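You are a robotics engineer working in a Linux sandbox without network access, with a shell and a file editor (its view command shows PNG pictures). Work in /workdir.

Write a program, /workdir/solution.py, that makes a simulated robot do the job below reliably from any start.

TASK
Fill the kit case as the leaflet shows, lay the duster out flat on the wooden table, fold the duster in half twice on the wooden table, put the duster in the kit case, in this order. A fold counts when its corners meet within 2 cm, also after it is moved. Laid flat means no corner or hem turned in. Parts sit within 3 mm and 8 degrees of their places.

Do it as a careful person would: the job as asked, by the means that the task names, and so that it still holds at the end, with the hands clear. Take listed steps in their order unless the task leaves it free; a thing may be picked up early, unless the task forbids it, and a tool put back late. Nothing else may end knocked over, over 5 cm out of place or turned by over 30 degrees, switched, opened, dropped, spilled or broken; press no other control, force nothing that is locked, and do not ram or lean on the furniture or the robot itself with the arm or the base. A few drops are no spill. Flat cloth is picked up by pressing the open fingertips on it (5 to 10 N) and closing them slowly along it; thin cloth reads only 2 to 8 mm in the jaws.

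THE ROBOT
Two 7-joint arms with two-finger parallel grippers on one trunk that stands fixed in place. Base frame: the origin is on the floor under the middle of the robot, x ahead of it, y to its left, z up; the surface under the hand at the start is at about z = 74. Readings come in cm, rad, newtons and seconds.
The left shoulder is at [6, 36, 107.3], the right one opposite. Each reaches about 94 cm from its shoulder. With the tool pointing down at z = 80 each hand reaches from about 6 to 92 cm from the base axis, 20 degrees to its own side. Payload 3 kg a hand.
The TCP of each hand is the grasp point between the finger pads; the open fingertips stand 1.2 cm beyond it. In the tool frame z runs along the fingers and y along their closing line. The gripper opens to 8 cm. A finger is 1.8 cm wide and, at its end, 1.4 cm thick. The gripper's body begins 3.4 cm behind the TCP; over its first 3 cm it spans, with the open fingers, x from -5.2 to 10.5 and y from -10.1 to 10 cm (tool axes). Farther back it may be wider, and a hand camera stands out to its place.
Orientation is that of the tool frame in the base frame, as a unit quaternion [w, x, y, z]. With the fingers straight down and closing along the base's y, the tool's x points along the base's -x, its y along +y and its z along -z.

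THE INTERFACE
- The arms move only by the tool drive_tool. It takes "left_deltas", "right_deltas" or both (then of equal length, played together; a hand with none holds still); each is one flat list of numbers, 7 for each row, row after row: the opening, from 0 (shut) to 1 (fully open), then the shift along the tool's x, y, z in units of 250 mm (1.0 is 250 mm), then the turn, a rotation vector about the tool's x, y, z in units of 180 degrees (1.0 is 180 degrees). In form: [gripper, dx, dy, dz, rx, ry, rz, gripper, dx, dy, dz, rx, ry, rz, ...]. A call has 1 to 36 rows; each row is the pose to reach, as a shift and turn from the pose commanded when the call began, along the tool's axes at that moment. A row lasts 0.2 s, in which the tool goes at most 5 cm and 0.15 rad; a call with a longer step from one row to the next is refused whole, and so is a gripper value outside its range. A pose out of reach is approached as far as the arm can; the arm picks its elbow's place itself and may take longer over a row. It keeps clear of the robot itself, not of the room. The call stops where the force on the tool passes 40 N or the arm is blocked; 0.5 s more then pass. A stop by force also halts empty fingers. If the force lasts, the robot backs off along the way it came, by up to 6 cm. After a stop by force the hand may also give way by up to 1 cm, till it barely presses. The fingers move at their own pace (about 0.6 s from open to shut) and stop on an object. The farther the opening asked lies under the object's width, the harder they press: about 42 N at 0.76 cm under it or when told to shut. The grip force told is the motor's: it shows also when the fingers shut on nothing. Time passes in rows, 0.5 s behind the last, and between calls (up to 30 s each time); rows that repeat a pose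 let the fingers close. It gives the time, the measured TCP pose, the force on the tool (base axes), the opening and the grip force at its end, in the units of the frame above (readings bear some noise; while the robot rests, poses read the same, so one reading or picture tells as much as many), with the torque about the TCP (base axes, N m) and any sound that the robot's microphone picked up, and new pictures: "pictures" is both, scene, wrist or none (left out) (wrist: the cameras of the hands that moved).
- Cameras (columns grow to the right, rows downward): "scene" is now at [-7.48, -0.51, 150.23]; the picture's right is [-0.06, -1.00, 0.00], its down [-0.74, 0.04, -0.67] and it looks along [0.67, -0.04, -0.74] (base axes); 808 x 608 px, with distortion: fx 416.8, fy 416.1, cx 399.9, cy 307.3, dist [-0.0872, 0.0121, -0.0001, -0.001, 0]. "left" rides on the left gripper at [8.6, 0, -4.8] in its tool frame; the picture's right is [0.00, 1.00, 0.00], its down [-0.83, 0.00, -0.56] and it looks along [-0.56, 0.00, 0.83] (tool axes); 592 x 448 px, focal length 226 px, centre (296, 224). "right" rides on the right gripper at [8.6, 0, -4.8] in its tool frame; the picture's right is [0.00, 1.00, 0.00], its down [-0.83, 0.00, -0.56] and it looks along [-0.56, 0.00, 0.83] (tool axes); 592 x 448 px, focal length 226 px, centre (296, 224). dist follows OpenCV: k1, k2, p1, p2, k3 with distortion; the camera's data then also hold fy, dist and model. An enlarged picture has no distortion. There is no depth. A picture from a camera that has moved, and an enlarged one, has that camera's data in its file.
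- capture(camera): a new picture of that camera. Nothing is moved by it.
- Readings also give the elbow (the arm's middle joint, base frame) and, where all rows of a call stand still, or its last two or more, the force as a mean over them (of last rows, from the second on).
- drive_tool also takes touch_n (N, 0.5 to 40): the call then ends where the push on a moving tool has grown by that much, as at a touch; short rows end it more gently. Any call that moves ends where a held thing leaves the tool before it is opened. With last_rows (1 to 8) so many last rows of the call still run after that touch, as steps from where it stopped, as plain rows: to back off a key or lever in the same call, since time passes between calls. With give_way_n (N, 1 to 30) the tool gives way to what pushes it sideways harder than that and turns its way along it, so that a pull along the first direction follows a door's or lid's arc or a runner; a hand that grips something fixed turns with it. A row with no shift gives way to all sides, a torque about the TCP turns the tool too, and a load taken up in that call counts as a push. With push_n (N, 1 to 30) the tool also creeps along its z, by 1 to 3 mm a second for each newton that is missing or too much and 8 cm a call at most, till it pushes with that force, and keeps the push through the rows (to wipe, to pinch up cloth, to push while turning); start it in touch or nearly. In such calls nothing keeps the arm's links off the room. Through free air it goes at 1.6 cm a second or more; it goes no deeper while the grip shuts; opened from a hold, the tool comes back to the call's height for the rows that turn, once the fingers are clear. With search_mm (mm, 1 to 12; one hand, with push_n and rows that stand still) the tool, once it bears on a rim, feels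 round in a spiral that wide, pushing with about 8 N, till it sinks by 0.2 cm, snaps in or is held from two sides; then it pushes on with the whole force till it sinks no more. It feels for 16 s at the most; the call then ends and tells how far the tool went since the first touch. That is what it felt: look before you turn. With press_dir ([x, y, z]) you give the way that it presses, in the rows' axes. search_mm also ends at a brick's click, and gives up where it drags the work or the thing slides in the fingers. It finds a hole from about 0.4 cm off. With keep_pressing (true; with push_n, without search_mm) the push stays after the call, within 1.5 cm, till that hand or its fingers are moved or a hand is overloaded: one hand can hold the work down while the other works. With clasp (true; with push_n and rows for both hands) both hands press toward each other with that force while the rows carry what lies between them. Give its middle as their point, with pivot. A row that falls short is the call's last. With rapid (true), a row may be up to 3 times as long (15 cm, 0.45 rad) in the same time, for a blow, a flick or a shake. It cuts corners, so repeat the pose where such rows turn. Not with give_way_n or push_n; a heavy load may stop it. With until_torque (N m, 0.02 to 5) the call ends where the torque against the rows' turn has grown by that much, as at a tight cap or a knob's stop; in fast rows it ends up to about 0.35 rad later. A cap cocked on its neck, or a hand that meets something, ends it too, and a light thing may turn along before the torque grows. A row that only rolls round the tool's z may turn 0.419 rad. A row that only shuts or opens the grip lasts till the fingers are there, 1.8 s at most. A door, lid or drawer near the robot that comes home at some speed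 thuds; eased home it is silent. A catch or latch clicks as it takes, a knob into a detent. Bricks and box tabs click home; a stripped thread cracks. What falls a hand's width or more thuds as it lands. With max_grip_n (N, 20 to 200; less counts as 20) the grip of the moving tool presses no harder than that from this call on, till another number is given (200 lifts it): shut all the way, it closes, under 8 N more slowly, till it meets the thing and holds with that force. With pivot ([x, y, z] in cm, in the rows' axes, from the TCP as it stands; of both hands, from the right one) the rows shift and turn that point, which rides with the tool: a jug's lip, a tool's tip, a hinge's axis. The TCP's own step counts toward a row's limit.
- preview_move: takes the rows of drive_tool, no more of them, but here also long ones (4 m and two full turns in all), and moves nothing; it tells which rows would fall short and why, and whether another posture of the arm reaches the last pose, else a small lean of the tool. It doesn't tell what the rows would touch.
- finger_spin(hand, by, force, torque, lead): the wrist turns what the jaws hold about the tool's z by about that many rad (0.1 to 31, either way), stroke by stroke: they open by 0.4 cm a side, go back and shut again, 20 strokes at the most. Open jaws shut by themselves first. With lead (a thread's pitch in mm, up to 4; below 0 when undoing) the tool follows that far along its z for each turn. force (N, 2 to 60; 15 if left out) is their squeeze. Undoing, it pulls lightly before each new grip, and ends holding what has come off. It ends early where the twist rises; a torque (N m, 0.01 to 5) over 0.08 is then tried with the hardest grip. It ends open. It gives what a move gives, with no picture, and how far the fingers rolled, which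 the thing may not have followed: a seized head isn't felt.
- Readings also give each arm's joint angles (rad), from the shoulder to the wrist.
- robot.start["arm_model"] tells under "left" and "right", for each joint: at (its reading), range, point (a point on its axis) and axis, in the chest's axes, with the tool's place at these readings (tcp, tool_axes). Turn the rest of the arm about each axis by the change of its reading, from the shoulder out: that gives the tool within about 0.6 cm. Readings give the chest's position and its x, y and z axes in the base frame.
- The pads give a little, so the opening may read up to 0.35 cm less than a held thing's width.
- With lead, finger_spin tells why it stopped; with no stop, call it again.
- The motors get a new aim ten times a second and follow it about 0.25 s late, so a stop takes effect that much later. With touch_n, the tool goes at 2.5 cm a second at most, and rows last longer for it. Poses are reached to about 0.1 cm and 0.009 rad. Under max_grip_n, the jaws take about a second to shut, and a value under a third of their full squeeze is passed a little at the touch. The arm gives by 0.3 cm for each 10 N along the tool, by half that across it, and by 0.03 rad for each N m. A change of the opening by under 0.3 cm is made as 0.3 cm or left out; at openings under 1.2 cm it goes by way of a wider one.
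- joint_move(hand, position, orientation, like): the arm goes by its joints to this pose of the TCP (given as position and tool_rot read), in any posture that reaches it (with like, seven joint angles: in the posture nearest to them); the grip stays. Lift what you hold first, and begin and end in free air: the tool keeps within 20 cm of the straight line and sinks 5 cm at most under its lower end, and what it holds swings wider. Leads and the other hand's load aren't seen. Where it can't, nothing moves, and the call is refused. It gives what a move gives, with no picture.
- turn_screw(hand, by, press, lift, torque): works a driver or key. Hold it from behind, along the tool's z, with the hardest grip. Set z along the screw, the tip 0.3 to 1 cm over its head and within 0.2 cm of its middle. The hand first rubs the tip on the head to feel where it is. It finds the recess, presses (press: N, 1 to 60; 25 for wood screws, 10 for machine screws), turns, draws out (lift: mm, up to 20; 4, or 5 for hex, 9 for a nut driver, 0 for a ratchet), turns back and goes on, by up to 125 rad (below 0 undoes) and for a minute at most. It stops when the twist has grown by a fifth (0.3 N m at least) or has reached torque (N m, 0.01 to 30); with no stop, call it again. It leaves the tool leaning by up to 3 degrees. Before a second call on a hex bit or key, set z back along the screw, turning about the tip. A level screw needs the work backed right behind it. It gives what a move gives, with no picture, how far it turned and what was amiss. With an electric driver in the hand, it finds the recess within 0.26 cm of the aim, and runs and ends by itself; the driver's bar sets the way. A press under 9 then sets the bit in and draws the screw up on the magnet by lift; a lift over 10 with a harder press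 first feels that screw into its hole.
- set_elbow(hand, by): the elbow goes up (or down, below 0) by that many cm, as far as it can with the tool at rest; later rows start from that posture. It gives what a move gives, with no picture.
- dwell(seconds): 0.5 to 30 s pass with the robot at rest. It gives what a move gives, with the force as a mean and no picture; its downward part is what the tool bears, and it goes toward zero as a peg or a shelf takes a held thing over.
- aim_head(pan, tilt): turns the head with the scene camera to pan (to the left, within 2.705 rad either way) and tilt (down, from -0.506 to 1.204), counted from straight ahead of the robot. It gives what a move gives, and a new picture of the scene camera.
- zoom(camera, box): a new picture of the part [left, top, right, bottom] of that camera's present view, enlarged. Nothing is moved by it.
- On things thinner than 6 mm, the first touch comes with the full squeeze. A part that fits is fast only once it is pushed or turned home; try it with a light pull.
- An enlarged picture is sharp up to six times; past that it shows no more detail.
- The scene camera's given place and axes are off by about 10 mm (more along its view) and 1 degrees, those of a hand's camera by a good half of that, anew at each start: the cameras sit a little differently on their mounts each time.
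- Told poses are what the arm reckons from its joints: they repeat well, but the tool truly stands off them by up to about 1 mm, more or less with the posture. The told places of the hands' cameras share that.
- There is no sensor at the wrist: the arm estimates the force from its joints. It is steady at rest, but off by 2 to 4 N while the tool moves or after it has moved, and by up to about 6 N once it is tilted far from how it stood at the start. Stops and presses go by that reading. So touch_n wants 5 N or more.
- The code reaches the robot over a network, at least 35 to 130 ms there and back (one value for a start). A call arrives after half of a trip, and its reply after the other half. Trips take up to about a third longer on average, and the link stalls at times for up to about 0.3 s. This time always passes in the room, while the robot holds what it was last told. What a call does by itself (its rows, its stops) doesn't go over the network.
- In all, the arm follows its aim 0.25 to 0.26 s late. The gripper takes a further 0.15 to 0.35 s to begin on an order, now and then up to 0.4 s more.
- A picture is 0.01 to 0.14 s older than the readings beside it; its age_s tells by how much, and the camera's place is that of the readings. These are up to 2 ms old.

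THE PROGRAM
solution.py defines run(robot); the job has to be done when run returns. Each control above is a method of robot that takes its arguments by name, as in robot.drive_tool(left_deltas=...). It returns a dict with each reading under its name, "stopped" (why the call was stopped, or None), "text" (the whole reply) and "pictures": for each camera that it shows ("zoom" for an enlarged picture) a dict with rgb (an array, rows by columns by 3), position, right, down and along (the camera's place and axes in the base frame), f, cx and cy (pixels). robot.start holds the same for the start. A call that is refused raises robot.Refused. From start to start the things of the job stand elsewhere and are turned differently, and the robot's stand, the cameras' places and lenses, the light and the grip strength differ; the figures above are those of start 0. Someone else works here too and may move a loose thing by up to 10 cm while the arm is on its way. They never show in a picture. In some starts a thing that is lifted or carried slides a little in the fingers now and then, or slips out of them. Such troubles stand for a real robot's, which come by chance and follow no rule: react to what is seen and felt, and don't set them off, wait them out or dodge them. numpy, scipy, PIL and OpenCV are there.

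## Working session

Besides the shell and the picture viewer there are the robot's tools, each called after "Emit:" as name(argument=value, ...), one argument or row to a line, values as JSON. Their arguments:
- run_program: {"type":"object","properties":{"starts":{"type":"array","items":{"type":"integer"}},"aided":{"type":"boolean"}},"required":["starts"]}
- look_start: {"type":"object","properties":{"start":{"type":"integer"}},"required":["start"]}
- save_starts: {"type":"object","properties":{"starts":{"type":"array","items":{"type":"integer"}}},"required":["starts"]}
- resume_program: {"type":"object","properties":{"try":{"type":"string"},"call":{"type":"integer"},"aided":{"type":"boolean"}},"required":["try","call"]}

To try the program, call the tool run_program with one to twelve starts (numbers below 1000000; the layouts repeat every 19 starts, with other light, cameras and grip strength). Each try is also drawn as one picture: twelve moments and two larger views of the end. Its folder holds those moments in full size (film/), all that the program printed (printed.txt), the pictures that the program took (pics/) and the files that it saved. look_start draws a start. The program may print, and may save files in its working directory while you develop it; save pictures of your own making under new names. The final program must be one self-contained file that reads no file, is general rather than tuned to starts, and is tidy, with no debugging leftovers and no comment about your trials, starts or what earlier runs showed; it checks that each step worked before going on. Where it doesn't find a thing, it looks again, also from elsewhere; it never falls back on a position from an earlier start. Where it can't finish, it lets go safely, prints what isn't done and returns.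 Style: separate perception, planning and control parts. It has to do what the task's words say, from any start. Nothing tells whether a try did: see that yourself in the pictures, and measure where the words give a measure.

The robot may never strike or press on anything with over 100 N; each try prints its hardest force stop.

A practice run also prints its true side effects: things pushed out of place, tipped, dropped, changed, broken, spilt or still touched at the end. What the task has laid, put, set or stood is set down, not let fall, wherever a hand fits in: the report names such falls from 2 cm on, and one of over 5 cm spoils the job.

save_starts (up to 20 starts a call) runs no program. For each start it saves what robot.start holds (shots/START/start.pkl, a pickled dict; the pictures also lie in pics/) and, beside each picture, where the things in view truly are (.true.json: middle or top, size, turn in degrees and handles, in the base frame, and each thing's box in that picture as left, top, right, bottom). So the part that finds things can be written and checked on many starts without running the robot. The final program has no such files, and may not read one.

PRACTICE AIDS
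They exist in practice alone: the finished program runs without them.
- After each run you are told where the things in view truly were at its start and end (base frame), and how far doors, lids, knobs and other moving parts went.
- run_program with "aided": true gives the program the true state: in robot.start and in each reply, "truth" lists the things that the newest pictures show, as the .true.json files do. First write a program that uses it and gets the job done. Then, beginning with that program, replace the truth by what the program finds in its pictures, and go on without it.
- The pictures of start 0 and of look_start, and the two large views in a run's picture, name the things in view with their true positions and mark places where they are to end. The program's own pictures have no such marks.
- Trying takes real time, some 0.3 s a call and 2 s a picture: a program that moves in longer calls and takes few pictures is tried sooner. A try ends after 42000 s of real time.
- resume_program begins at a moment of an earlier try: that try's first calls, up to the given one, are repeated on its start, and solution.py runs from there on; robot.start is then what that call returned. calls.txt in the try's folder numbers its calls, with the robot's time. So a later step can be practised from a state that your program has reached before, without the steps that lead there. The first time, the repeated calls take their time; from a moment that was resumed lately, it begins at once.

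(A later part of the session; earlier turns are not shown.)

```bash
cd /workdir && cat src/c_case.py src/d_table.py
```

```text
# The kit case, measured from its middle: x runs from the tray to the rack of sockets.
RACK_Z = TABLE_Z + 4.0
SOCKET_Z = TABLE_Z + 1.4
CASE_HALF = np.array([15.0, 10.8])
RIM_Z = TABLE_Z + 2.6
TRAY_MIDDLE = np.array([-4.3, 0.0])
TRAY_HALF = np.array([10.2, 10.3])
TRAY_Z = TABLE_Z + 0.4
ROW_X = 11.23
HOLES = {"bottle": (8.2, 1.65), "tube": (4.1, 1.25), "tin": (-0.3, 1.95), "brush": (-4.5, 1.0)}
SLOT = (np.array([ROW_X, -8.4]), np.array([2.95, 0.9]))
LABEL = (np.array([7.38, 0.0]), np.array([0.66, 4.5]))
RACK_LOW, RACK_HIGH = np.array([6.3, -10.4]), np.array([14.5, 10.4])


class Case:
    def __init__(self, x, y, yaw):
        self.middle, self.yaw = np.array([x, y]), yaw

    def place(self, local, z=RACK_Z):
        local = np.asarray(local, float)[..., :2]
        flat = self.middle + local @ about(UP, self.yaw)[:2, :2].T
        return np.concatenate([flat, np.full_like(flat[..., :1], z)], -1)

    def local(self, points):
        return (np.asarray(points, float)[..., :2] - self.middle) @ about(UP, self.yaw)[:2, :2]

    def socket(self, name, z=RACK_Z):
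        return self.place([ROW_X, HOLES[name][0]] if name in HOLES else SLOT[0], z)

    def floor(self, place):
        """The height of what lies under a place."""
        local = self.local(place)
        return TABLE_Z if np.any(np.abs(local) > CASE_HALF) else TRAY_Z if local[0] < RACK_LOW[0] else RACK_Z

    def rack_corners(self):
        return self.place(list(itertools.product(*zip(RACK_LOW, RACK_HIGH))))

    def edges(self, names):
        """Points on the named sockets' and the label's edges; normals point to the bright side."""
        points, normals = [], []
        ring = np.array([heading(a) for a in range(0, 360, 10)])
        for name in names:
            if name in HOLES:
                points.append([ROW_X, HOLES[name][0]] + HOLES[name][1] * ring)
                normals.append(ring)
        for (middle, half), sign in [(LABEL, -1)] + [(SLOT, 1)] * ("cartridge" in names):
            for normal in (heading(a) for a in range(0, 360, 90)):
                spread = np.linspace(-0.8, 0.8, 10)[:, None] * perp(normal)
                points.append(middle + (normal + spread) * half)
                normals.append(np.tile(sign * normal, (10, 1)))
        return self.place(np.vstack(points)), Case(0, 0, self.yaw).place(np.vstack(normals), 0)


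ALL_SOCKETS = (*HOLES, "cartridge")


def match_rack(picture, low, high, cell, yaws):
    """The case whose rack best matches the picture between `low` and `high`, and the match."""
    plan = Plan(picture, low, high, RACK_Z, cell)
    grey = brightness(plan.rgb)
    best = (-1.0, None)
    for yaw in yaws:
        frame = Case(0, 0, yaw)
        corners = frame.rack_corners()[:, :2]
        origin = corners.min(0)
        spans = (np.arange(a, b, cell) for a, b in zip(origin, corners.max(0)))
        local = frame.local(np.stack(np.meshgrid(*spans, indexing="ij"), -1))
        model = np.full(local.shape[:2], 0.5, np.float32)
        for y, radius in HOLES.values():
            model[np.linalg.norm(local - [ROW_X, y], axis=-1) < radius] = 0.15
        for (middle, half), shade in ((SLOT, 0.15), (LABEL, 0.7)):
            model[np.all(np.abs(local - middle) < half, axis=-1)] = shade
        inside = np.all((local > RACK_LOW) & (local < RACK_HIGH), axis=-1).astype(np.float32)
        scores = cv2.matchTemplate(grey, model, cv2.TM_CCOEFF_NORMED, mask=inside)
        scores[~np.isfinite(scores) | (scores > 1)] = 0
        if scores.max() > best[0]:
            shift = np.array(np.unravel_index(scores.argmax(), scores.shape)) * cell
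            best = (float(scores.max()), Case(*(plan.low + shift - origin), yaw))
    return best[1], best[0]


def edge_misfit(picture, points, traced):
    """How far (cm) the model's points lie from the edges traced for them."""
    pixels, across, scale, strength = traced
    misfit = ((picture.project(points) - pixels) * across).sum(1) / scale
    return misfit[strength > 0.25 * np.percentile(strength, 70)]


def trace_rack(picture, guess):
    """The edges of the empty rack in a picture whose camera is only roughly known."""
    corners = guess.rack_corners()[:, :2]
    case, score = match_rack(picture, corners.min(0) - 4, corners.max(0) + 4, 0.12, [guess.yaw])
    if score < 0.6:
        return None
    points, normals = case.edges(ALL_SOCKETS)
    grey, mount = brightness(picture.rgb), np.zeros(6)
    for reach in (0.6, 0.3, 0.2):
        traced = trace_edges(picture.remounted(mount), grey, points, normals, reach)
        mount = optimize.least_squares(
            lambda m: np.r_[edge_misfit(picture.remounted(m), points, traced) / 0.02,
                            m / [3, 3, 3, 0.1, 0.1, 0.1]], mount, loss="soft_l1").x
    return traced


def calibrate(views, guess, fixed=False):
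    """The camera's mount and the case's place from (picture, traced edges) of several poses.

    With `fixed`, the case is known to stand at `guess`. Also returns the typical misfit in cm.
    """
    start = np.array([*guess.middle, guess.yaw])
    leeway = np.r_[[0.5] * 3, [0.012] * 3, [0.01] * 3 if fixed else [5.0] * 3]

    def misfits(q):
        points = Case(*(start + q[6:])).edges(ALL_SOCKETS)[0]
        return np.concatenate([edge_misfit(picture.remounted(q[:6]), points, traced)
                               for picture, traced in views])

    q = optimize.least_squares(lambda q: np.r_[misfits(q) / 0.1, q / leeway], np.zeros(9),
                               loss="soft_l1", x_scale=leeway).x
    return q[:6], Case(*(start + q[6:])), float(np.median(np.abs(misfits(q))))


def refine_case(picture, case, names, reach=0.5):
    """The case shifted so that the named empty sockets fit the picture, or None if they don't."""
    grey = brightness(picture.rgb)
    for reach in (reach, 0.25, 0.15):
        points, normals = case.edges(names)
        traced = trace_edges(picture, grey, points, normals, reach)
        if np.count_nonzero(traced[3]) < 25:
            return None
        fit = optimize.least_squares(
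            lambda s: edge_misfit(picture, points + np.r_[s, 0], traced) / 0.02, np.zeros(2),
            loss="cauchy")
        case = Case(*(case.middle + fit.x), case.yaw)
    return case if np.median(np.abs(fit.fun)) < 2.5 else None


LEAFLET_WIDTH, LEAFLET_HEIGHT, LEAFLET_DEPTH, LEAFLET_LEAN = 42.0, 26.5, 19.5, 27.0
WOOD = np.float32([160, 125, 85])    # the table's colour, to which pictures are balanced


def hues(rgb):
    """Colour without brightness."""
    return np.log((rgb[..., [0, 2]] + 4) / (rgb[..., [1]] + 4))


def wood_gains(picture):
    """The gains that give the table in this picture its standard colour."""
    rgb = cv2.blur(picture.rgb, (5, 5))[::3, ::3].reshape(-1, 3)
    hue = hues(rgb)
    brown = (hue[:, 0] > 0.1) & (hue[:, 0] < 0.5) & (hue[:, 1] < -0.18) & (hue[:, 1] > -0.8)
    return WOOD / np.median(rgb[brown], axis=0) if brown.sum() > 200 else np.ones(3)


def is_wood(rgb):
    return np.all(np.abs(hues(rgb) - hues(WOOD)) < [0.11, 0.2], axis=-1) & (brightness(rgb) > 55)


class Table:
    """The edges of the table top, and the foot of the leaflet that stands on it."""

    def __init__(self, pictures):
        plans = [Plan(picture, (10, -100), (130, 80), TABLE_Z, 0.3) for picture in pictures]
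        wood = np.any([is_wood(plan.rgb) & plan.seen for plan in plans], axis=0)
        wood = ndimage.binary_opening(wood, iterations=3)
        wood &= largest_patch(ndimage.binary_dilation(wood, iterations=10))
        places = plans[0].places
        rows, columns = (np.flatnonzero(wood.sum(axis) > 40) for axis in (1, 0))
        self.found = len(rows) > 100 and len(columns) > 300
        if not self.found:
            return
        self.front = places[int(np.percentile(wood[:, columns].argmax(0), 60)), 0, 0]
        self.back = places[rows[-1], 0, 0]
        self.right, self.left = places[0, columns[[0, -1]], 1]
        paper = sum(plan.seen * (brightness(plan.rgb) > 135) * (np.abs(hues(plan.rgb)[..., 1]) < 0.17)
                    for plan in plans) / np.maximum(sum(plan.seen * 1.0 for plan in plans), 1)
        self.leaflet, match = self.match_leaflet(plans[0], paper * self.holds(places, 1.0))
        self.found = match > 0.3

    def holds(self, points, margin=0.0):
        low, high = np.array([self.front, self.right]), np.array([self.back, self.left])
        return np.all((points[..., :2] > low + margin) & (points[..., :2] < high - margin), axis=-1)

    @staticmethod
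    def match_leaflet(plan, paper):
        """The right and left end of the straight edge at which the paper begins, and the match."""
        best = (0.0, None)
        x, y = np.meshgrid(*[np.arange(-24, 24.1, plan.cell)] * 2, indexing="ij")
        for slant in np.arange(-30, 31, 1.5):
            back = heading(slant)
            behind, along = x * back[0] + y * back[1], np.abs(y * back[0] - x * back[1])
            strip = (behind > 0) & (behind < 2) & (along < LEAFLET_WIDTH / 2)
            before = (behind < 0) & (behind > -2) & (along < LEAFLET_WIDTH / 2)
            kernel = np.float32(strip / strip.sum() - before / before.sum())
            scores = cv2.filter2D(np.float32(paper), -1, kernel, borderType=cv2.BORDER_CONSTANT)
            if scores.max() > best[0]:
                middle = plan.places[np.unravel_index(scores.argmax(), scores.shape)] - 0.5 * back
                best = (scores.max(), middle + np.outer([-0.5, 0.5], perp(back)) * LEAFLET_WIDTH)
        return best[1], best[0]

    def hidden(self, eye, places, z):
        """Whether the leaflet, or the table under it, is what is seen from `eye` toward places at height z."""
        right, left = self.leaflet
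        back = -perp(unit(left - right))
        corners = [at(end + back * depth, TABLE_Z + up) for end in (right, left) for depth, up in (
            (0, 0), (LEAFLET_DEPTH, 0), (LEAFLET_HEIGHT * np.tan(np.radians(LEAFLET_LEAN)), LEAFLET_HEIGHT))]
        shadow = [(eye + (corner - eye) * (eye[2] - z) / max(eye[2] - corner[2], 1.0))[:2] for corner in corners]
        faces = spatial.ConvexHull(shadow).equations
        return np.all(places @ faces[:, :2].T + faces[:, 2] < 0, axis=-1)

    def clear_to(self, right, left):
        """How far back the table is bare of the leaflet between these two values of y."""
        foot = np.linspace(*self.leaflet, 43)
        return min([self.back, *foot[(foot[:, 1] > right) & (foot[:, 1] < left), 0]])
```

```bash
cd /workdir && cat src/f_parts.py src/g_room.py src/i_plan_kit.py
```

```text
class Kind:
    """A part of the kit: its size, the heights at which it may be taken, and its bands of colour.

    A band is (colour, lower height, upper height, half width); the part is sought by the first.
    """

    def __init__(self, name, half, height, grips, bands):
        self.name, self.half, self.height, self.grips, self.bands = name, np.array(half), height, grips, bands
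        self.round = half[0] == half[1]

    def section(self, half_width):
        """Points round a band, and the outward normals there."""
        if self.round:
            normals = np.array([at(heading(angle), 0) for angle in range(0, 360, 12)])
            return normals * half_width, normals
        normals = np.repeat([at(heading(angle), 0) for angle in range(0, 360, 90)], 7, axis=0)
        along = np.cross(UP, normals) * np.tile(np.linspace(-0.97, 0.97, 7), 4)[:, None]
        return (normals + along) * [half_width, self.half[1], 0], normals


# In the order of the leaflet's steps.
KINDS = [Kind("bottle", (1.55, 1.55), 8.6, (5.8, 6.2),
              [("red", 6.9, 8.6, 0.83), ("red", 4.75, 5.9, 1.55), ("white", 0.0, 4.75, 1.55)]),
         Kind("tube", (1.2, 1.2), 8.6, (6.0, 7.4),
              [("green", 5.3, 8.6, 1.2), ("white", 0.55, 5.3, 1.2), ("green", 0.0, 0.55, 1.2)]),
         Kind("tin", (1.85, 1.85), 5.6, (4.4, 5.0),
              [("yellow", 3.1, 5.6, 1.85), ("white", 0.65, 3.1, 1.85), ("yellow", 0.0, 0.65, 1.85)]),
         Kind("brush", (0.95, 0.95), 7.6, (4.7, 5.2),
              [("black", 0.0, 4.7, 0.9), (None, 5.8, 7.2, 0.9)]),
         Kind("cartridge", (2.9, 0.85), 6.6, (4.6, 5.7),
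              [("orange", 0.0, 6.6, 2.9)])]


class Part:
    """A part, with the place of its foot and its axes; the last of them runs from its foot to its top."""

    def __init__(self, kind, foot, axes):
        self.kind, self.foot, self.axes = kind, np.array(foot, float), axes
        self.tilt = float(np.degrees(np.arccos(np.clip(axes[2, 2], -1, 1))))
        self.middle = self.place([0, 0, kind.height / 2])

    def place(self, local):
        return self.foot + np.asarray(local, float) @ self.axes.T

    def corners(self):
        (x, y), height = self.kind.half, self.kind.height
        return self.place(list(itertools.product((-x, x), (-y, y), (0, height))))

    def width(self, way):
        return 2 * self.kind.half[0] if self.kind.round else float(np.ptp(self.corners() @ way))

    def shifted(self, shift):
        return Part(self.kind, self.foot + shift, self.axes)

    def turned(self, turn, pivot):
        return Part(self.kind, pivot + turn @ (self.foot - pivot), turn @ self.axes)

    def gripped(self, pose):
        """The part as it lies along the pads when the hand has closed on it."""
        closing, axis = pose.axes[:, 1], self.axes[:, 2]
        return self.turned(about(np.cross(closing, axis), np.degrees(np.arcsin(closing @ axis))), pose.position)

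    def carried(self, before, after):
        """The part after the hand that holds it has gone from one pose to another."""
        return self.turned(after.axes @ before.axes.T, before.position).shifted(after.position - before.position)

    def bring(self, pose, goal):
        """The pose to which the hand that holds the part must go to bring it to `goal`."""
        turn = goal.axes @ self.axes.T
        return Pose.from_axes(goal.foot + turn @ (pose.position - self.foot), turn @ pose.axes)

    def edges(self, eye):
        """For each band, points on its outline as seen from `eye` and normals that point out of it."""
        eye, outlines = (eye - self.foot) @ self.axes, []
        for _, low, high, half_width in self.kind.bands:
            ring, out = self.kind.section(half_width)
            facing = ((eye - ring) * out).sum(1) / np.linalg.norm((eye - ring)[:, :2], axis=1)
            pieces = []
            for z, way, is_end in ((low, -1, low == 0), (high, 1, high > self.kind.height - 0.5)):
                far = is_end and (eye[2] - z) * way > 0
                shown = facing < 0.1 if far else facing > 0.15
                pieces.append((ring[shown] + UP * z, np.cross(UP, out[shown]), out[shown] if far else way * UP))
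            heights = np.outer(np.arange(low + 0.35, high - 0.2, 0.45), UP)
            aside = unit(np.cross(UP, eye))
            if self.kind.round:
                toward = min(half_width / np.linalg.norm(eye[:2]), 0.9)
                ring = half_width * (np.outer([-1, 1], aside) * np.sqrt(1 - toward ** 2) + at(unit(eye[:2]), 0) * toward)
            angles = ring @ aside / ((eye - ring)[:, :2] @ unit(eye[:2]))
            pieces += [(ring[angles.argmin()] + heights, UP, -aside), (ring[angles.argmax()] + heights, UP, aside)]
            points, tangents, outward = (np.vstack([np.broadcast_to(piece[k], piece[0].shape) for piece in pieces])
                                         for k in range(3))
            normals = np.cross(tangents, points - eye)
            normals *= (np.sign((normals * outward).sum(1)) / np.linalg.norm(normals, axis=1))[:, None]
            outlines.append((self.place(points), normals @ self.axes.T))
        return outlines


COLOURS = {"red": (1.1, -0.1), "green": (-0.55, -0.42), "yellow": (0.26, -1.3), "orange": (0.68, -0.8),
           "white": (0.08, -0.12)}


def likeness(rgb, colour):
    """How far the pixels differ from the table toward a colour, from 0 to 1."""
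    if colour == "black":
        return np.clip(np.log(80 / (brightness(rgb) + 1)) / 0.9, 0, 1)
    way, off = np.array(COLOURS[colour]) - hues(WOOD), hues(rgb) - hues(WOOD)
    return np.clip((off @ way - np.abs(off @ perp(way))) / (way @ way) * 1.3, 0, 1)


def colour_match(picture, part, shifts):
    """For each shift of the part, how well the edges of its bands part their colours from others."""
    steps = []
    for (colour, low, high, _), (points, normals) in zip(part.kind.bands, part.edges(picture.position)):
        if colour and high - low > 1:
            inside, outside = (picture.project(points + normals * out + shifts[:, None]) for out in (-0.28, 0.3))
            steps.append((likeness(picture.sample(inside), colour) - likeness(picture.sample(outside), colour))
                         * picture.shows(outside))
    return np.hstack(steps).mean(1)


def best_match(picture, parts, shifts):
    """The part that matches the picture best after one of the shifts, and its match."""
    matches = np.array([colour_match(picture, part, shifts) for part in parts])
    which, shift = np.unravel_index(matches.argmax(), matches.shape)
    return parts[which].shifted(shifts[shift]), float(matches.max())


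def grid(step, *spans):
    """All sums of multiples of `step` along the spans, which reach both ways."""
    lines = [np.outer(np.arange(-int(length / step), int(length / step) + 1) * step, unit(span))
             for span in spans for length in [np.linalg.norm(span)]]
    return np.array([sum(shifts) for shifts in itertools.product(*lines)])


def fit_part(picture, part, leeway, frame=np.eye(3)):
    """The part, moved so that its edges fit the picture, and the share of them that do.

    `leeway` tells how far it may be off along (cm) and about (degrees) each axis of `frame`.
    """
    for reach in (0.4, 0.25, 0.15):
        points, normals = (np.vstack(arrays) for arrays in zip(*part.edges(picture.position)))
        pixels, across, scale, strength = trace_edges(picture, picture.rgb, points, normals, reach, signed=False)
        weight, pivot = np.clip(strength / 8, 0, 1), part.middle

        def motion(q):
            return Rotation.from_rotvec(frame @ (q * leeway)[3:], degrees=True).as_matrix(), frame @ (q * leeway)[:3]

        def misfit(q):
            turn, shift = motion(q)
            return ((picture.project(pivot + (points - pivot) @ turn.T + shift) - pixels) * across).sum(1) / scale

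        q = optimize.least_squares(lambda q: np.r_[misfit(q) * weight / (reach / 4), q], np.zeros(6), loss="cauchy").x
        part = part.turned(motion(q)[0], pivot).shifted(motion(q)[1])
    return part, float(np.mean((np.abs(misfit(q)) < 0.08) * (weight > 0.3)))


def attitudes(kind, lying):
    """The part at the origin, in the attitudes in which it may rest there."""
    if not lying:
        return [Part(kind, np.zeros(3), about(UP, yaw)) for yaw in range(0, 1 if kind.round else 180, 10)]
    parts = [Part(kind, np.zeros(3), about(UP, yaw) @ about([1, 0, 0], 90)) for yaw in range(0, 360, 12)]
    return [part.shifted(UP * kind.half[1] - part.place([0, 0, np.mean(kind.bands[0][1:3])])) for part in parts]


def find_part(picture, kind, table, case, lying=False):
    """The best match for a part that stands or lies on the table or in the tray, and how good it is."""
    colour, low, high, _ = kind.bands[0]
    z = TABLE_Z + (kind.half[1] if lying else (low + high) / 2)
    plan = Plan(picture, (table.front, table.right), (table.back, table.left), z, 0.3)
    like = np.float32(likeness(plan.rgb, colour) * (plan.seen & ~table.hidden(picture.position, plan.places, z)))
    if colour == "black":            # empty sockets are as dark
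        like[np.all(np.abs(case.local(plan.places) - [ROW_X, 0]) < [4.0, 11.0], axis=-1)] = 0
    blobs = cv2.GaussianBlur(like, (0, 0), 2.2) - cv2.GaussianBlur(like, (0, 0), 12)
    peaks = (blobs == ndimage.maximum_filter(blobs, 13)) & (blobs > 0.06)
    found = [(None, 0.0)]
    for place in plan.places[peaks][np.argsort(-blobs[peaks])[:5]]:
        parts = [part.shifted(at(place, case.floor(place))) for part in attitudes(kind, lying)]
        found.append(best_match(picture, parts, grid(0.3, (2.4, 0, 0), (0, 2.4, 0))))
    part, match = max(found, key=lambda pair: pair[1])
    return part and fit_part(picture, part, [0.5, 0.5, 0.01, 0.01, 0.01, 8])[0], match


def find_held(picture, expected, pose):
    """The part between the fingers, which may have slid and turned there, and the share of its edges that fit."""
    along, closing, down = pose.axes.T
    spins = (0,) if expected.kind.round else (0, -9, 9, -18, 18)
    parts = [expected.turned(about(closing, tilt) @ about(expected.axes[:, 2], spin), pose.position)
             for tilt in (0, -5, 5, -10, 10, -16, 16) for spin in spins]
    part, _ = best_match(picture, parts, grid(0.25, along * 0.8, down * 1.6))
    return fit_part(picture, part, [0.4, 0.15, 0.4, 1.0, 4.0, 1.0 if part.kind.round else 6.0], pose.axes)


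# =====================================================================================
# Planning
# =====================================================================================
# A step is a dict that gives a pose for one hand or for both.

SHOULDER = {hand: np.array([6.0, 36.0 * SIDE[hand], 107.3]) for hand in HANDS}
WRIST_MIDDLE = {"left": -50.0, "right": 45.0}    # the middle of each wrist's range of yaw
FULL_OPENING = 8.0


def box_points(low, high, spacing=1.2):
    """Points all over the faces of a box."""
    ticks = [np.linspace(a, b, int(np.ceil((b - a) / spacing)) + 1) for a, b in zip(low, high)]
    points = np.stack(np.meshgrid(*ticks), -1).reshape(-1, 3)
    return points[np.any((points == low) | (points == high), axis=1)]


HAND_BODY = np.vstack([
    box_points((-2.3, -10.2, -5.0), (2.3, 10.2, -3.4)),
    box_points((-3.2, -10.2, -10.2), (3.2, 10.2, -5.0)),
    box_points((-2.6, -10.2, -15.0), (2.6, 10.2, -10.2), 2.4),
    box_points((-5.2, -2.0, -8.6), (-2.0, 2.0, -4.4)),
    box_points((3.0, -1.7, -7.6), (11.0, 1.7, -3.4)),
    [[5 * np.cos(a), 5 * np.sin(a), z] for a in np.arange(0, 6.2, 0.4) for z in range(-26, -10, 3)]])
FINGER = np.vstack([box_points((-0.9, 0.0, -1.0), (0.9, 1.4, FINGERTIP), 0.5),
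                    box_points((-1.05, 0.6, -3.4), (1.05, 2.5, -1.0), 0.6)])


def finger_points(opening):
    finger = FINGER + [0, opening / 2, 0]
    return np.vstack([finger, finger * [1, -1, 1]])


def resting(pose, opening, z):
    """The pose, raised or lowered so that the fingers reach down to z."""
    return pose.shifted(UP * (z - pose.place(finger_points(opening))[:, 2].min()))


def wrist_turn(hand, pose):
    """The pose's yaw, counted from the middle of the wrist's range."""
    return wrap(pose.yaw - bearing(pose.position - SHOULDER[hand]) - WRIST_MIDDLE[hand])


def unwound(hand, pose):
    """The same pose, its yaw told as the wrist reaches it."""
    middle = bearing(pose.position - SHOULDER[hand]) + WRIST_MIDDLE[hand]
    return Pose(pose.position, middle + wrist_turn(hand, pose), *pose.angles[1:])


def arm_stretch(hand, pose):
    """The distance from the shoulder to the wrist: 20 with the arm folded, 72 with it straight."""
    x, y, z = (pose.place([0, 0, -20.7]) - SHOULDER[hand]) @ pose.axes
    return float(np.hypot(np.hypot(x, y) - 8.8, z))


def reaches(hand, pose):
    return 23 < arm_stretch(hand, pose) < 70.5 and abs(wrist_turn(hand, pose)) < 152


def pulled_into_reach(hand, pose):
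    """The pose, shifted toward the shoulder as far as the arm needs."""
    back = at(unit((SHOULDER[hand] - pose.position)[:2]), 0)
    while arm_stretch(hand, pose) > 69 and dist(pose.position[:2], SHOULDER[hand][:2]) > 40:
        pose = pose.shifted(back)
    return pose


def leaned_into_reach(hand, pose):
    """The pose, leaning toward the shoulder or away from it as far as the arm needs."""
    axis = np.cross(UP, SHOULDER[hand] - pose.position) * np.sign(arm_stretch(hand, pose) - 45)
    for lean in range(0, 37, 2):
        leaned = pose.turned(axis, lean)
        if 24.5 < arm_stretch(hand, leaned) < 69:
            break
    return leaned


def interpolated(start, steps, length, turn):
    """Steps from `start` on that are at most `length` cm and `turn` degrees apart."""
    fine = []
    for step in steps:
        legs = {hand: (unwound(hand, start[hand]), unwound(hand, step.get(hand, start[hand])))
                for hand in start}
        count = 1 + int(max(max(dist(a.position, b.position) / length,
                                (0.3 * np.abs(a.angles - b.angles).sum()
                                 + 0.7 * dist(a.angles, b.angles)) / turn) for a, b in legs.values()))
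        fine += [{hand: a.toward(b, (k + 1) / count) for hand, (a, b) in legs.items()}
                 for k in range(count)]
        start = fine[-1]
    return fine


class Solid:
    """A convex obstacle, given by points on its faces and their outward normals."""

    def __init__(self, faces):
        self.normals = np.array([unit(normal) for _, normal in faces])
        self.offsets = np.array([point @ unit(normal) for point, normal in faces])

    @staticmethod
    def box(middle, half, axes):
        return Solid([(middle + sign * axes[:, k] * half[k], sign * axes[:, k])
                      for k in range(3) for sign in (-1, 1)])

    def distance(self, points):
        return float((points @ self.normals.T - self.offsets).max(1).min())


class Post:
    """An upright cylinder as an obstacle."""

    def __init__(self, place, radius, top):
        self.place, self.radius, self.top = np.array(place[:2], float), radius, top

    def distance(self, points):
        out = np.linalg.norm(points[:, :2] - self.place, axis=1) - self.radius
        return float(np.maximum(out, points[:, 2] - self.top).min())


def fixtures(table):
    """The leaflet, and the wall that runs along the table's right edge."""
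    right, left = (at(end, TABLE_Z) for end in table.leaflet)
    along = unit(left - right)
    back = np.cross(along, UP)
    face = -back * np.cos(np.radians(LEAFLET_LEAN)) + UP * np.sin(np.radians(LEAFLET_LEAN))
    leaflet = Solid([(right, face), (right, -along), (left, along),
                     (right + back * LEAFLET_DEPTH, back), (right + UP * LEAFLET_HEIGHT, UP)])
    return [leaflet, Solid([(np.array([0, table.right, 0]), [0, 1, 0])])]


def case_solids(case):
    """The case's three free walls and its rack."""
    (x, y), rim = CASE_HALF - 0.2, RIM_Z - TABLE_Z
    boxes = [((-x, 0), (0.3, y, rim)), ((0, y), (x, 0.3, rim)), ((0, -y), (x, 0.3, rim)),
             ((RACK_LOW + RACK_HIGH) / 2, (*(RACK_HIGH - RACK_LOW) / 2 + 0.4, RACK_Z - TABLE_Z))]
    return [Solid.box(case.place(middle, TABLE_Z), half, about(UP, case.yaw)) for middle, half in boxes]


def clearance(obstacles, pose, opening):
    """How near a hand comes to the obstacles, or its body to the table."""
    body = pose.place(HAND_BODY)
    points = np.vstack([body, pose.place(finger_points(opening))])
    return min([body[:, 2].min() - TABLE_Z] + [obstacle.distance(points) for obstacle in obstacles])


def arm_line(hand, pose):
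    """Points along the forearm and the wrist, with the elbow up."""
    shoulder, top = SHOULDER[hand], pose.place([0, 0, -20.7])
    inward = (shoulder - top) @ pose.axes
    wrist = top + pose.axes[:, :2] @ unit(inward[:2]) * 8.8
    way, length = unit(wrist - shoulder), min(dist(wrist, shoulder), 71.9)
    along = (32.7 ** 2 - 39.3 ** 2 + length ** 2) / (2 * length)
    elbow = shoulder + way * along + unit(UP - way * way[2]) * np.sqrt(max(32.7 ** 2 - along ** 2, 0))
    return np.vstack([np.linspace(elbow, wrist, 12), np.linspace(wrist, top, 3),
                      pose.place([[0, 0, z] for z in (-25, -15)])])


def arms_gap(step):
    """The room left between the two arms."""
    lines = [arm_line(hand, step[hand]) for hand in HANDS]
    left, right = (step[hand].place(HAND_BODY[::3]) for hand in HANDS)
    return float(min(spatial.distance.cdist(*lines).min() - 13,
                     spatial.distance.cdist(left, right).min() - 0.5,
                     spatial.distance.cdist(left, lines[1]).min() - 7,
                     spatial.distance.cdist(right, lines[0]).min() - 7))


def is_free(obstacles, step, opening=0.0):
    """Whether the hands reach a step, clear of the room and of each other."""
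    return (all(reaches(hand, pose) and clearance(obstacles, pose, opening) > 0.5
                for hand, pose in step.items()) and (len(step) < 2 or arms_gap(step) > 1.0))


def part_solid(part):
    if part.kind.round and part.tilt < 10:
        return Post(part.foot, part.kind.half[0], part.foot[2] + part.kind.height)
    return Solid.box(part.place([0, 0, part.kind.height / 2]), [*part.kind.half, part.kind.height / 2], part.axes)


class Transfer:
    """A plan to take a part with the hand at `grasp`, and to bring it to `goal`."""
    MARGIN = 1.8                     # how much wider than the part the fingers come down on it

    def __init__(self, part, grasp, goal, in_socket):
        self.part, self.grasp, self.goal, self.in_socket = part.gripped(grasp), grasp, goal, in_socket
        self.width = part.width(grasp.axes[:, 1])
        self.opening = min(self.width + self.MARGIN, FULL_OPENING)


class KitPlanner:
    """Works out how the right hand takes a part and brings it to its socket."""
    PITCHES = (0, -8, -15, -22, -30, 10, 20, 32, 44)
    ROOMY = 1.6                      # more clearance than this is of no further use

    def __init__(self, table, case, parts):
        self.table, self.case, self.parts = table, case, parts

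    def obstacles(self, kind=None):
        return fixtures(self.table) + case_solids(self.case) + [
            part_solid(part) for part in self.parts if part.kind is not kind]

    def cost(self, obstacles, pose, opening):
        """How awkward a pose is; infinite if the hand doesn't fit."""
        if not (reaches("right", pose) and reaches("right", pose.shifted(UP * 9))):
            return np.inf
        room = min(clearance(obstacles, pose, opening), self.ROOMY)
        return np.inf if room < 0.25 else (3 * (self.ROOMY - room) ** 2 + (wrist_turn("right", pose) / 150) ** 4
                                           + max(arm_stretch("right", pose) - 66, 0) / 3)

    def grasp_choices(self, part):
        """For each way of holding the part, (cost, pose) of the grasps that give it."""
        kind, yaw = part.kind, bearing(part.axes[:, 0])
        far = dist(part.foot[:2], SHOULDER["right"][:2]) > 74
        for pitch, height in itertools.product(self.PITCHES, kind.grips):
            site, cost = part.place([0, 0, height]), abs(pitch) / 25 + (height - kind.grips[0]) / 3
            lean = np.radians(pitch)
            if part.tilt > 45:
                for way in (part.axes[:, 2], -part.axes[:, 2]):
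                    pose = Pose(site, bearing(way), pitch)
                    yield [(cost, pose.raised_to(max(site[2], resting(pose, 0.0, TABLE_Z + 0.2).position[2])))]
            elif (kind.height - height) * np.cos(lean) + 0.8 * abs(np.sin(lean)) > 3.05:
                continue
            elif kind.round:
                yield [(cost + abs(roll) / 4, Pose(site, turn, pitch, roll))
                       for turn in range(0, 360, 15) for roll in ((0, -9, 9) if far else (0,))]
            else:
                for (more, skew), flip in itertools.product(((0, 90), (0.5, 0), (2, 72), (2, 108)), (0, 180)):
                    yield [(cost + more, Pose(site, yaw + skew + flip, pitch))]

    def best_transfer(self, part, spots, in_socket):
        """The least awkward transfer that stands the part on one of the spots, or None."""
        obstacles, rated = self.obstacles(part.kind), []
        yaws = self.case.yaw + np.arange(0, 360, 30 if part.kind.round else 180)
        goals = [Part(part.kind, spot, about(UP, yaw)) for spot in spots for yaw in yaws]
        for grasps in self.grasp_choices(part):
            first, grasp = min(((cost + self.cost(obstacles, pose, Transfer(part, pose, None, False).opening), pose)
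                                for cost, pose in grasps), key=lambda choice: choice[0])
            for goal in goals if first < np.inf else ():
                plan = Transfer(part, grasp, goal, in_socket)
                put = plan.part.bring(grasp, goal)
                swing = abs(wrist_turn("right", put) - wrist_turn("right", grasp))
                rated.append((first + self.cost(obstacles, put, plan.width + 0.8) + swing / 400, plan))
        return min(rated, key=lambda choice: choice[0], default=(np.inf, None))

    def transfer(self, part):
        """The plan that brings the part to its socket, or else to a free spot where it is easier to take."""
        cost, plan = self.best_transfer(part, [self.case.socket(part.kind.name, SOCKET_Z)], True)
        if cost > 5:
            spots = [self.case.place([x, CASE_HALF[1] + y], TABLE_Z) for x, y in ((0, 9), (-7, 9), (0, 14))]
            other_cost, other = self.best_transfer(part, spots, False)
            if other_cost + 3 < cost:
                cost, plan = other_cost, other
        return plan if cost < np.inf else None
```

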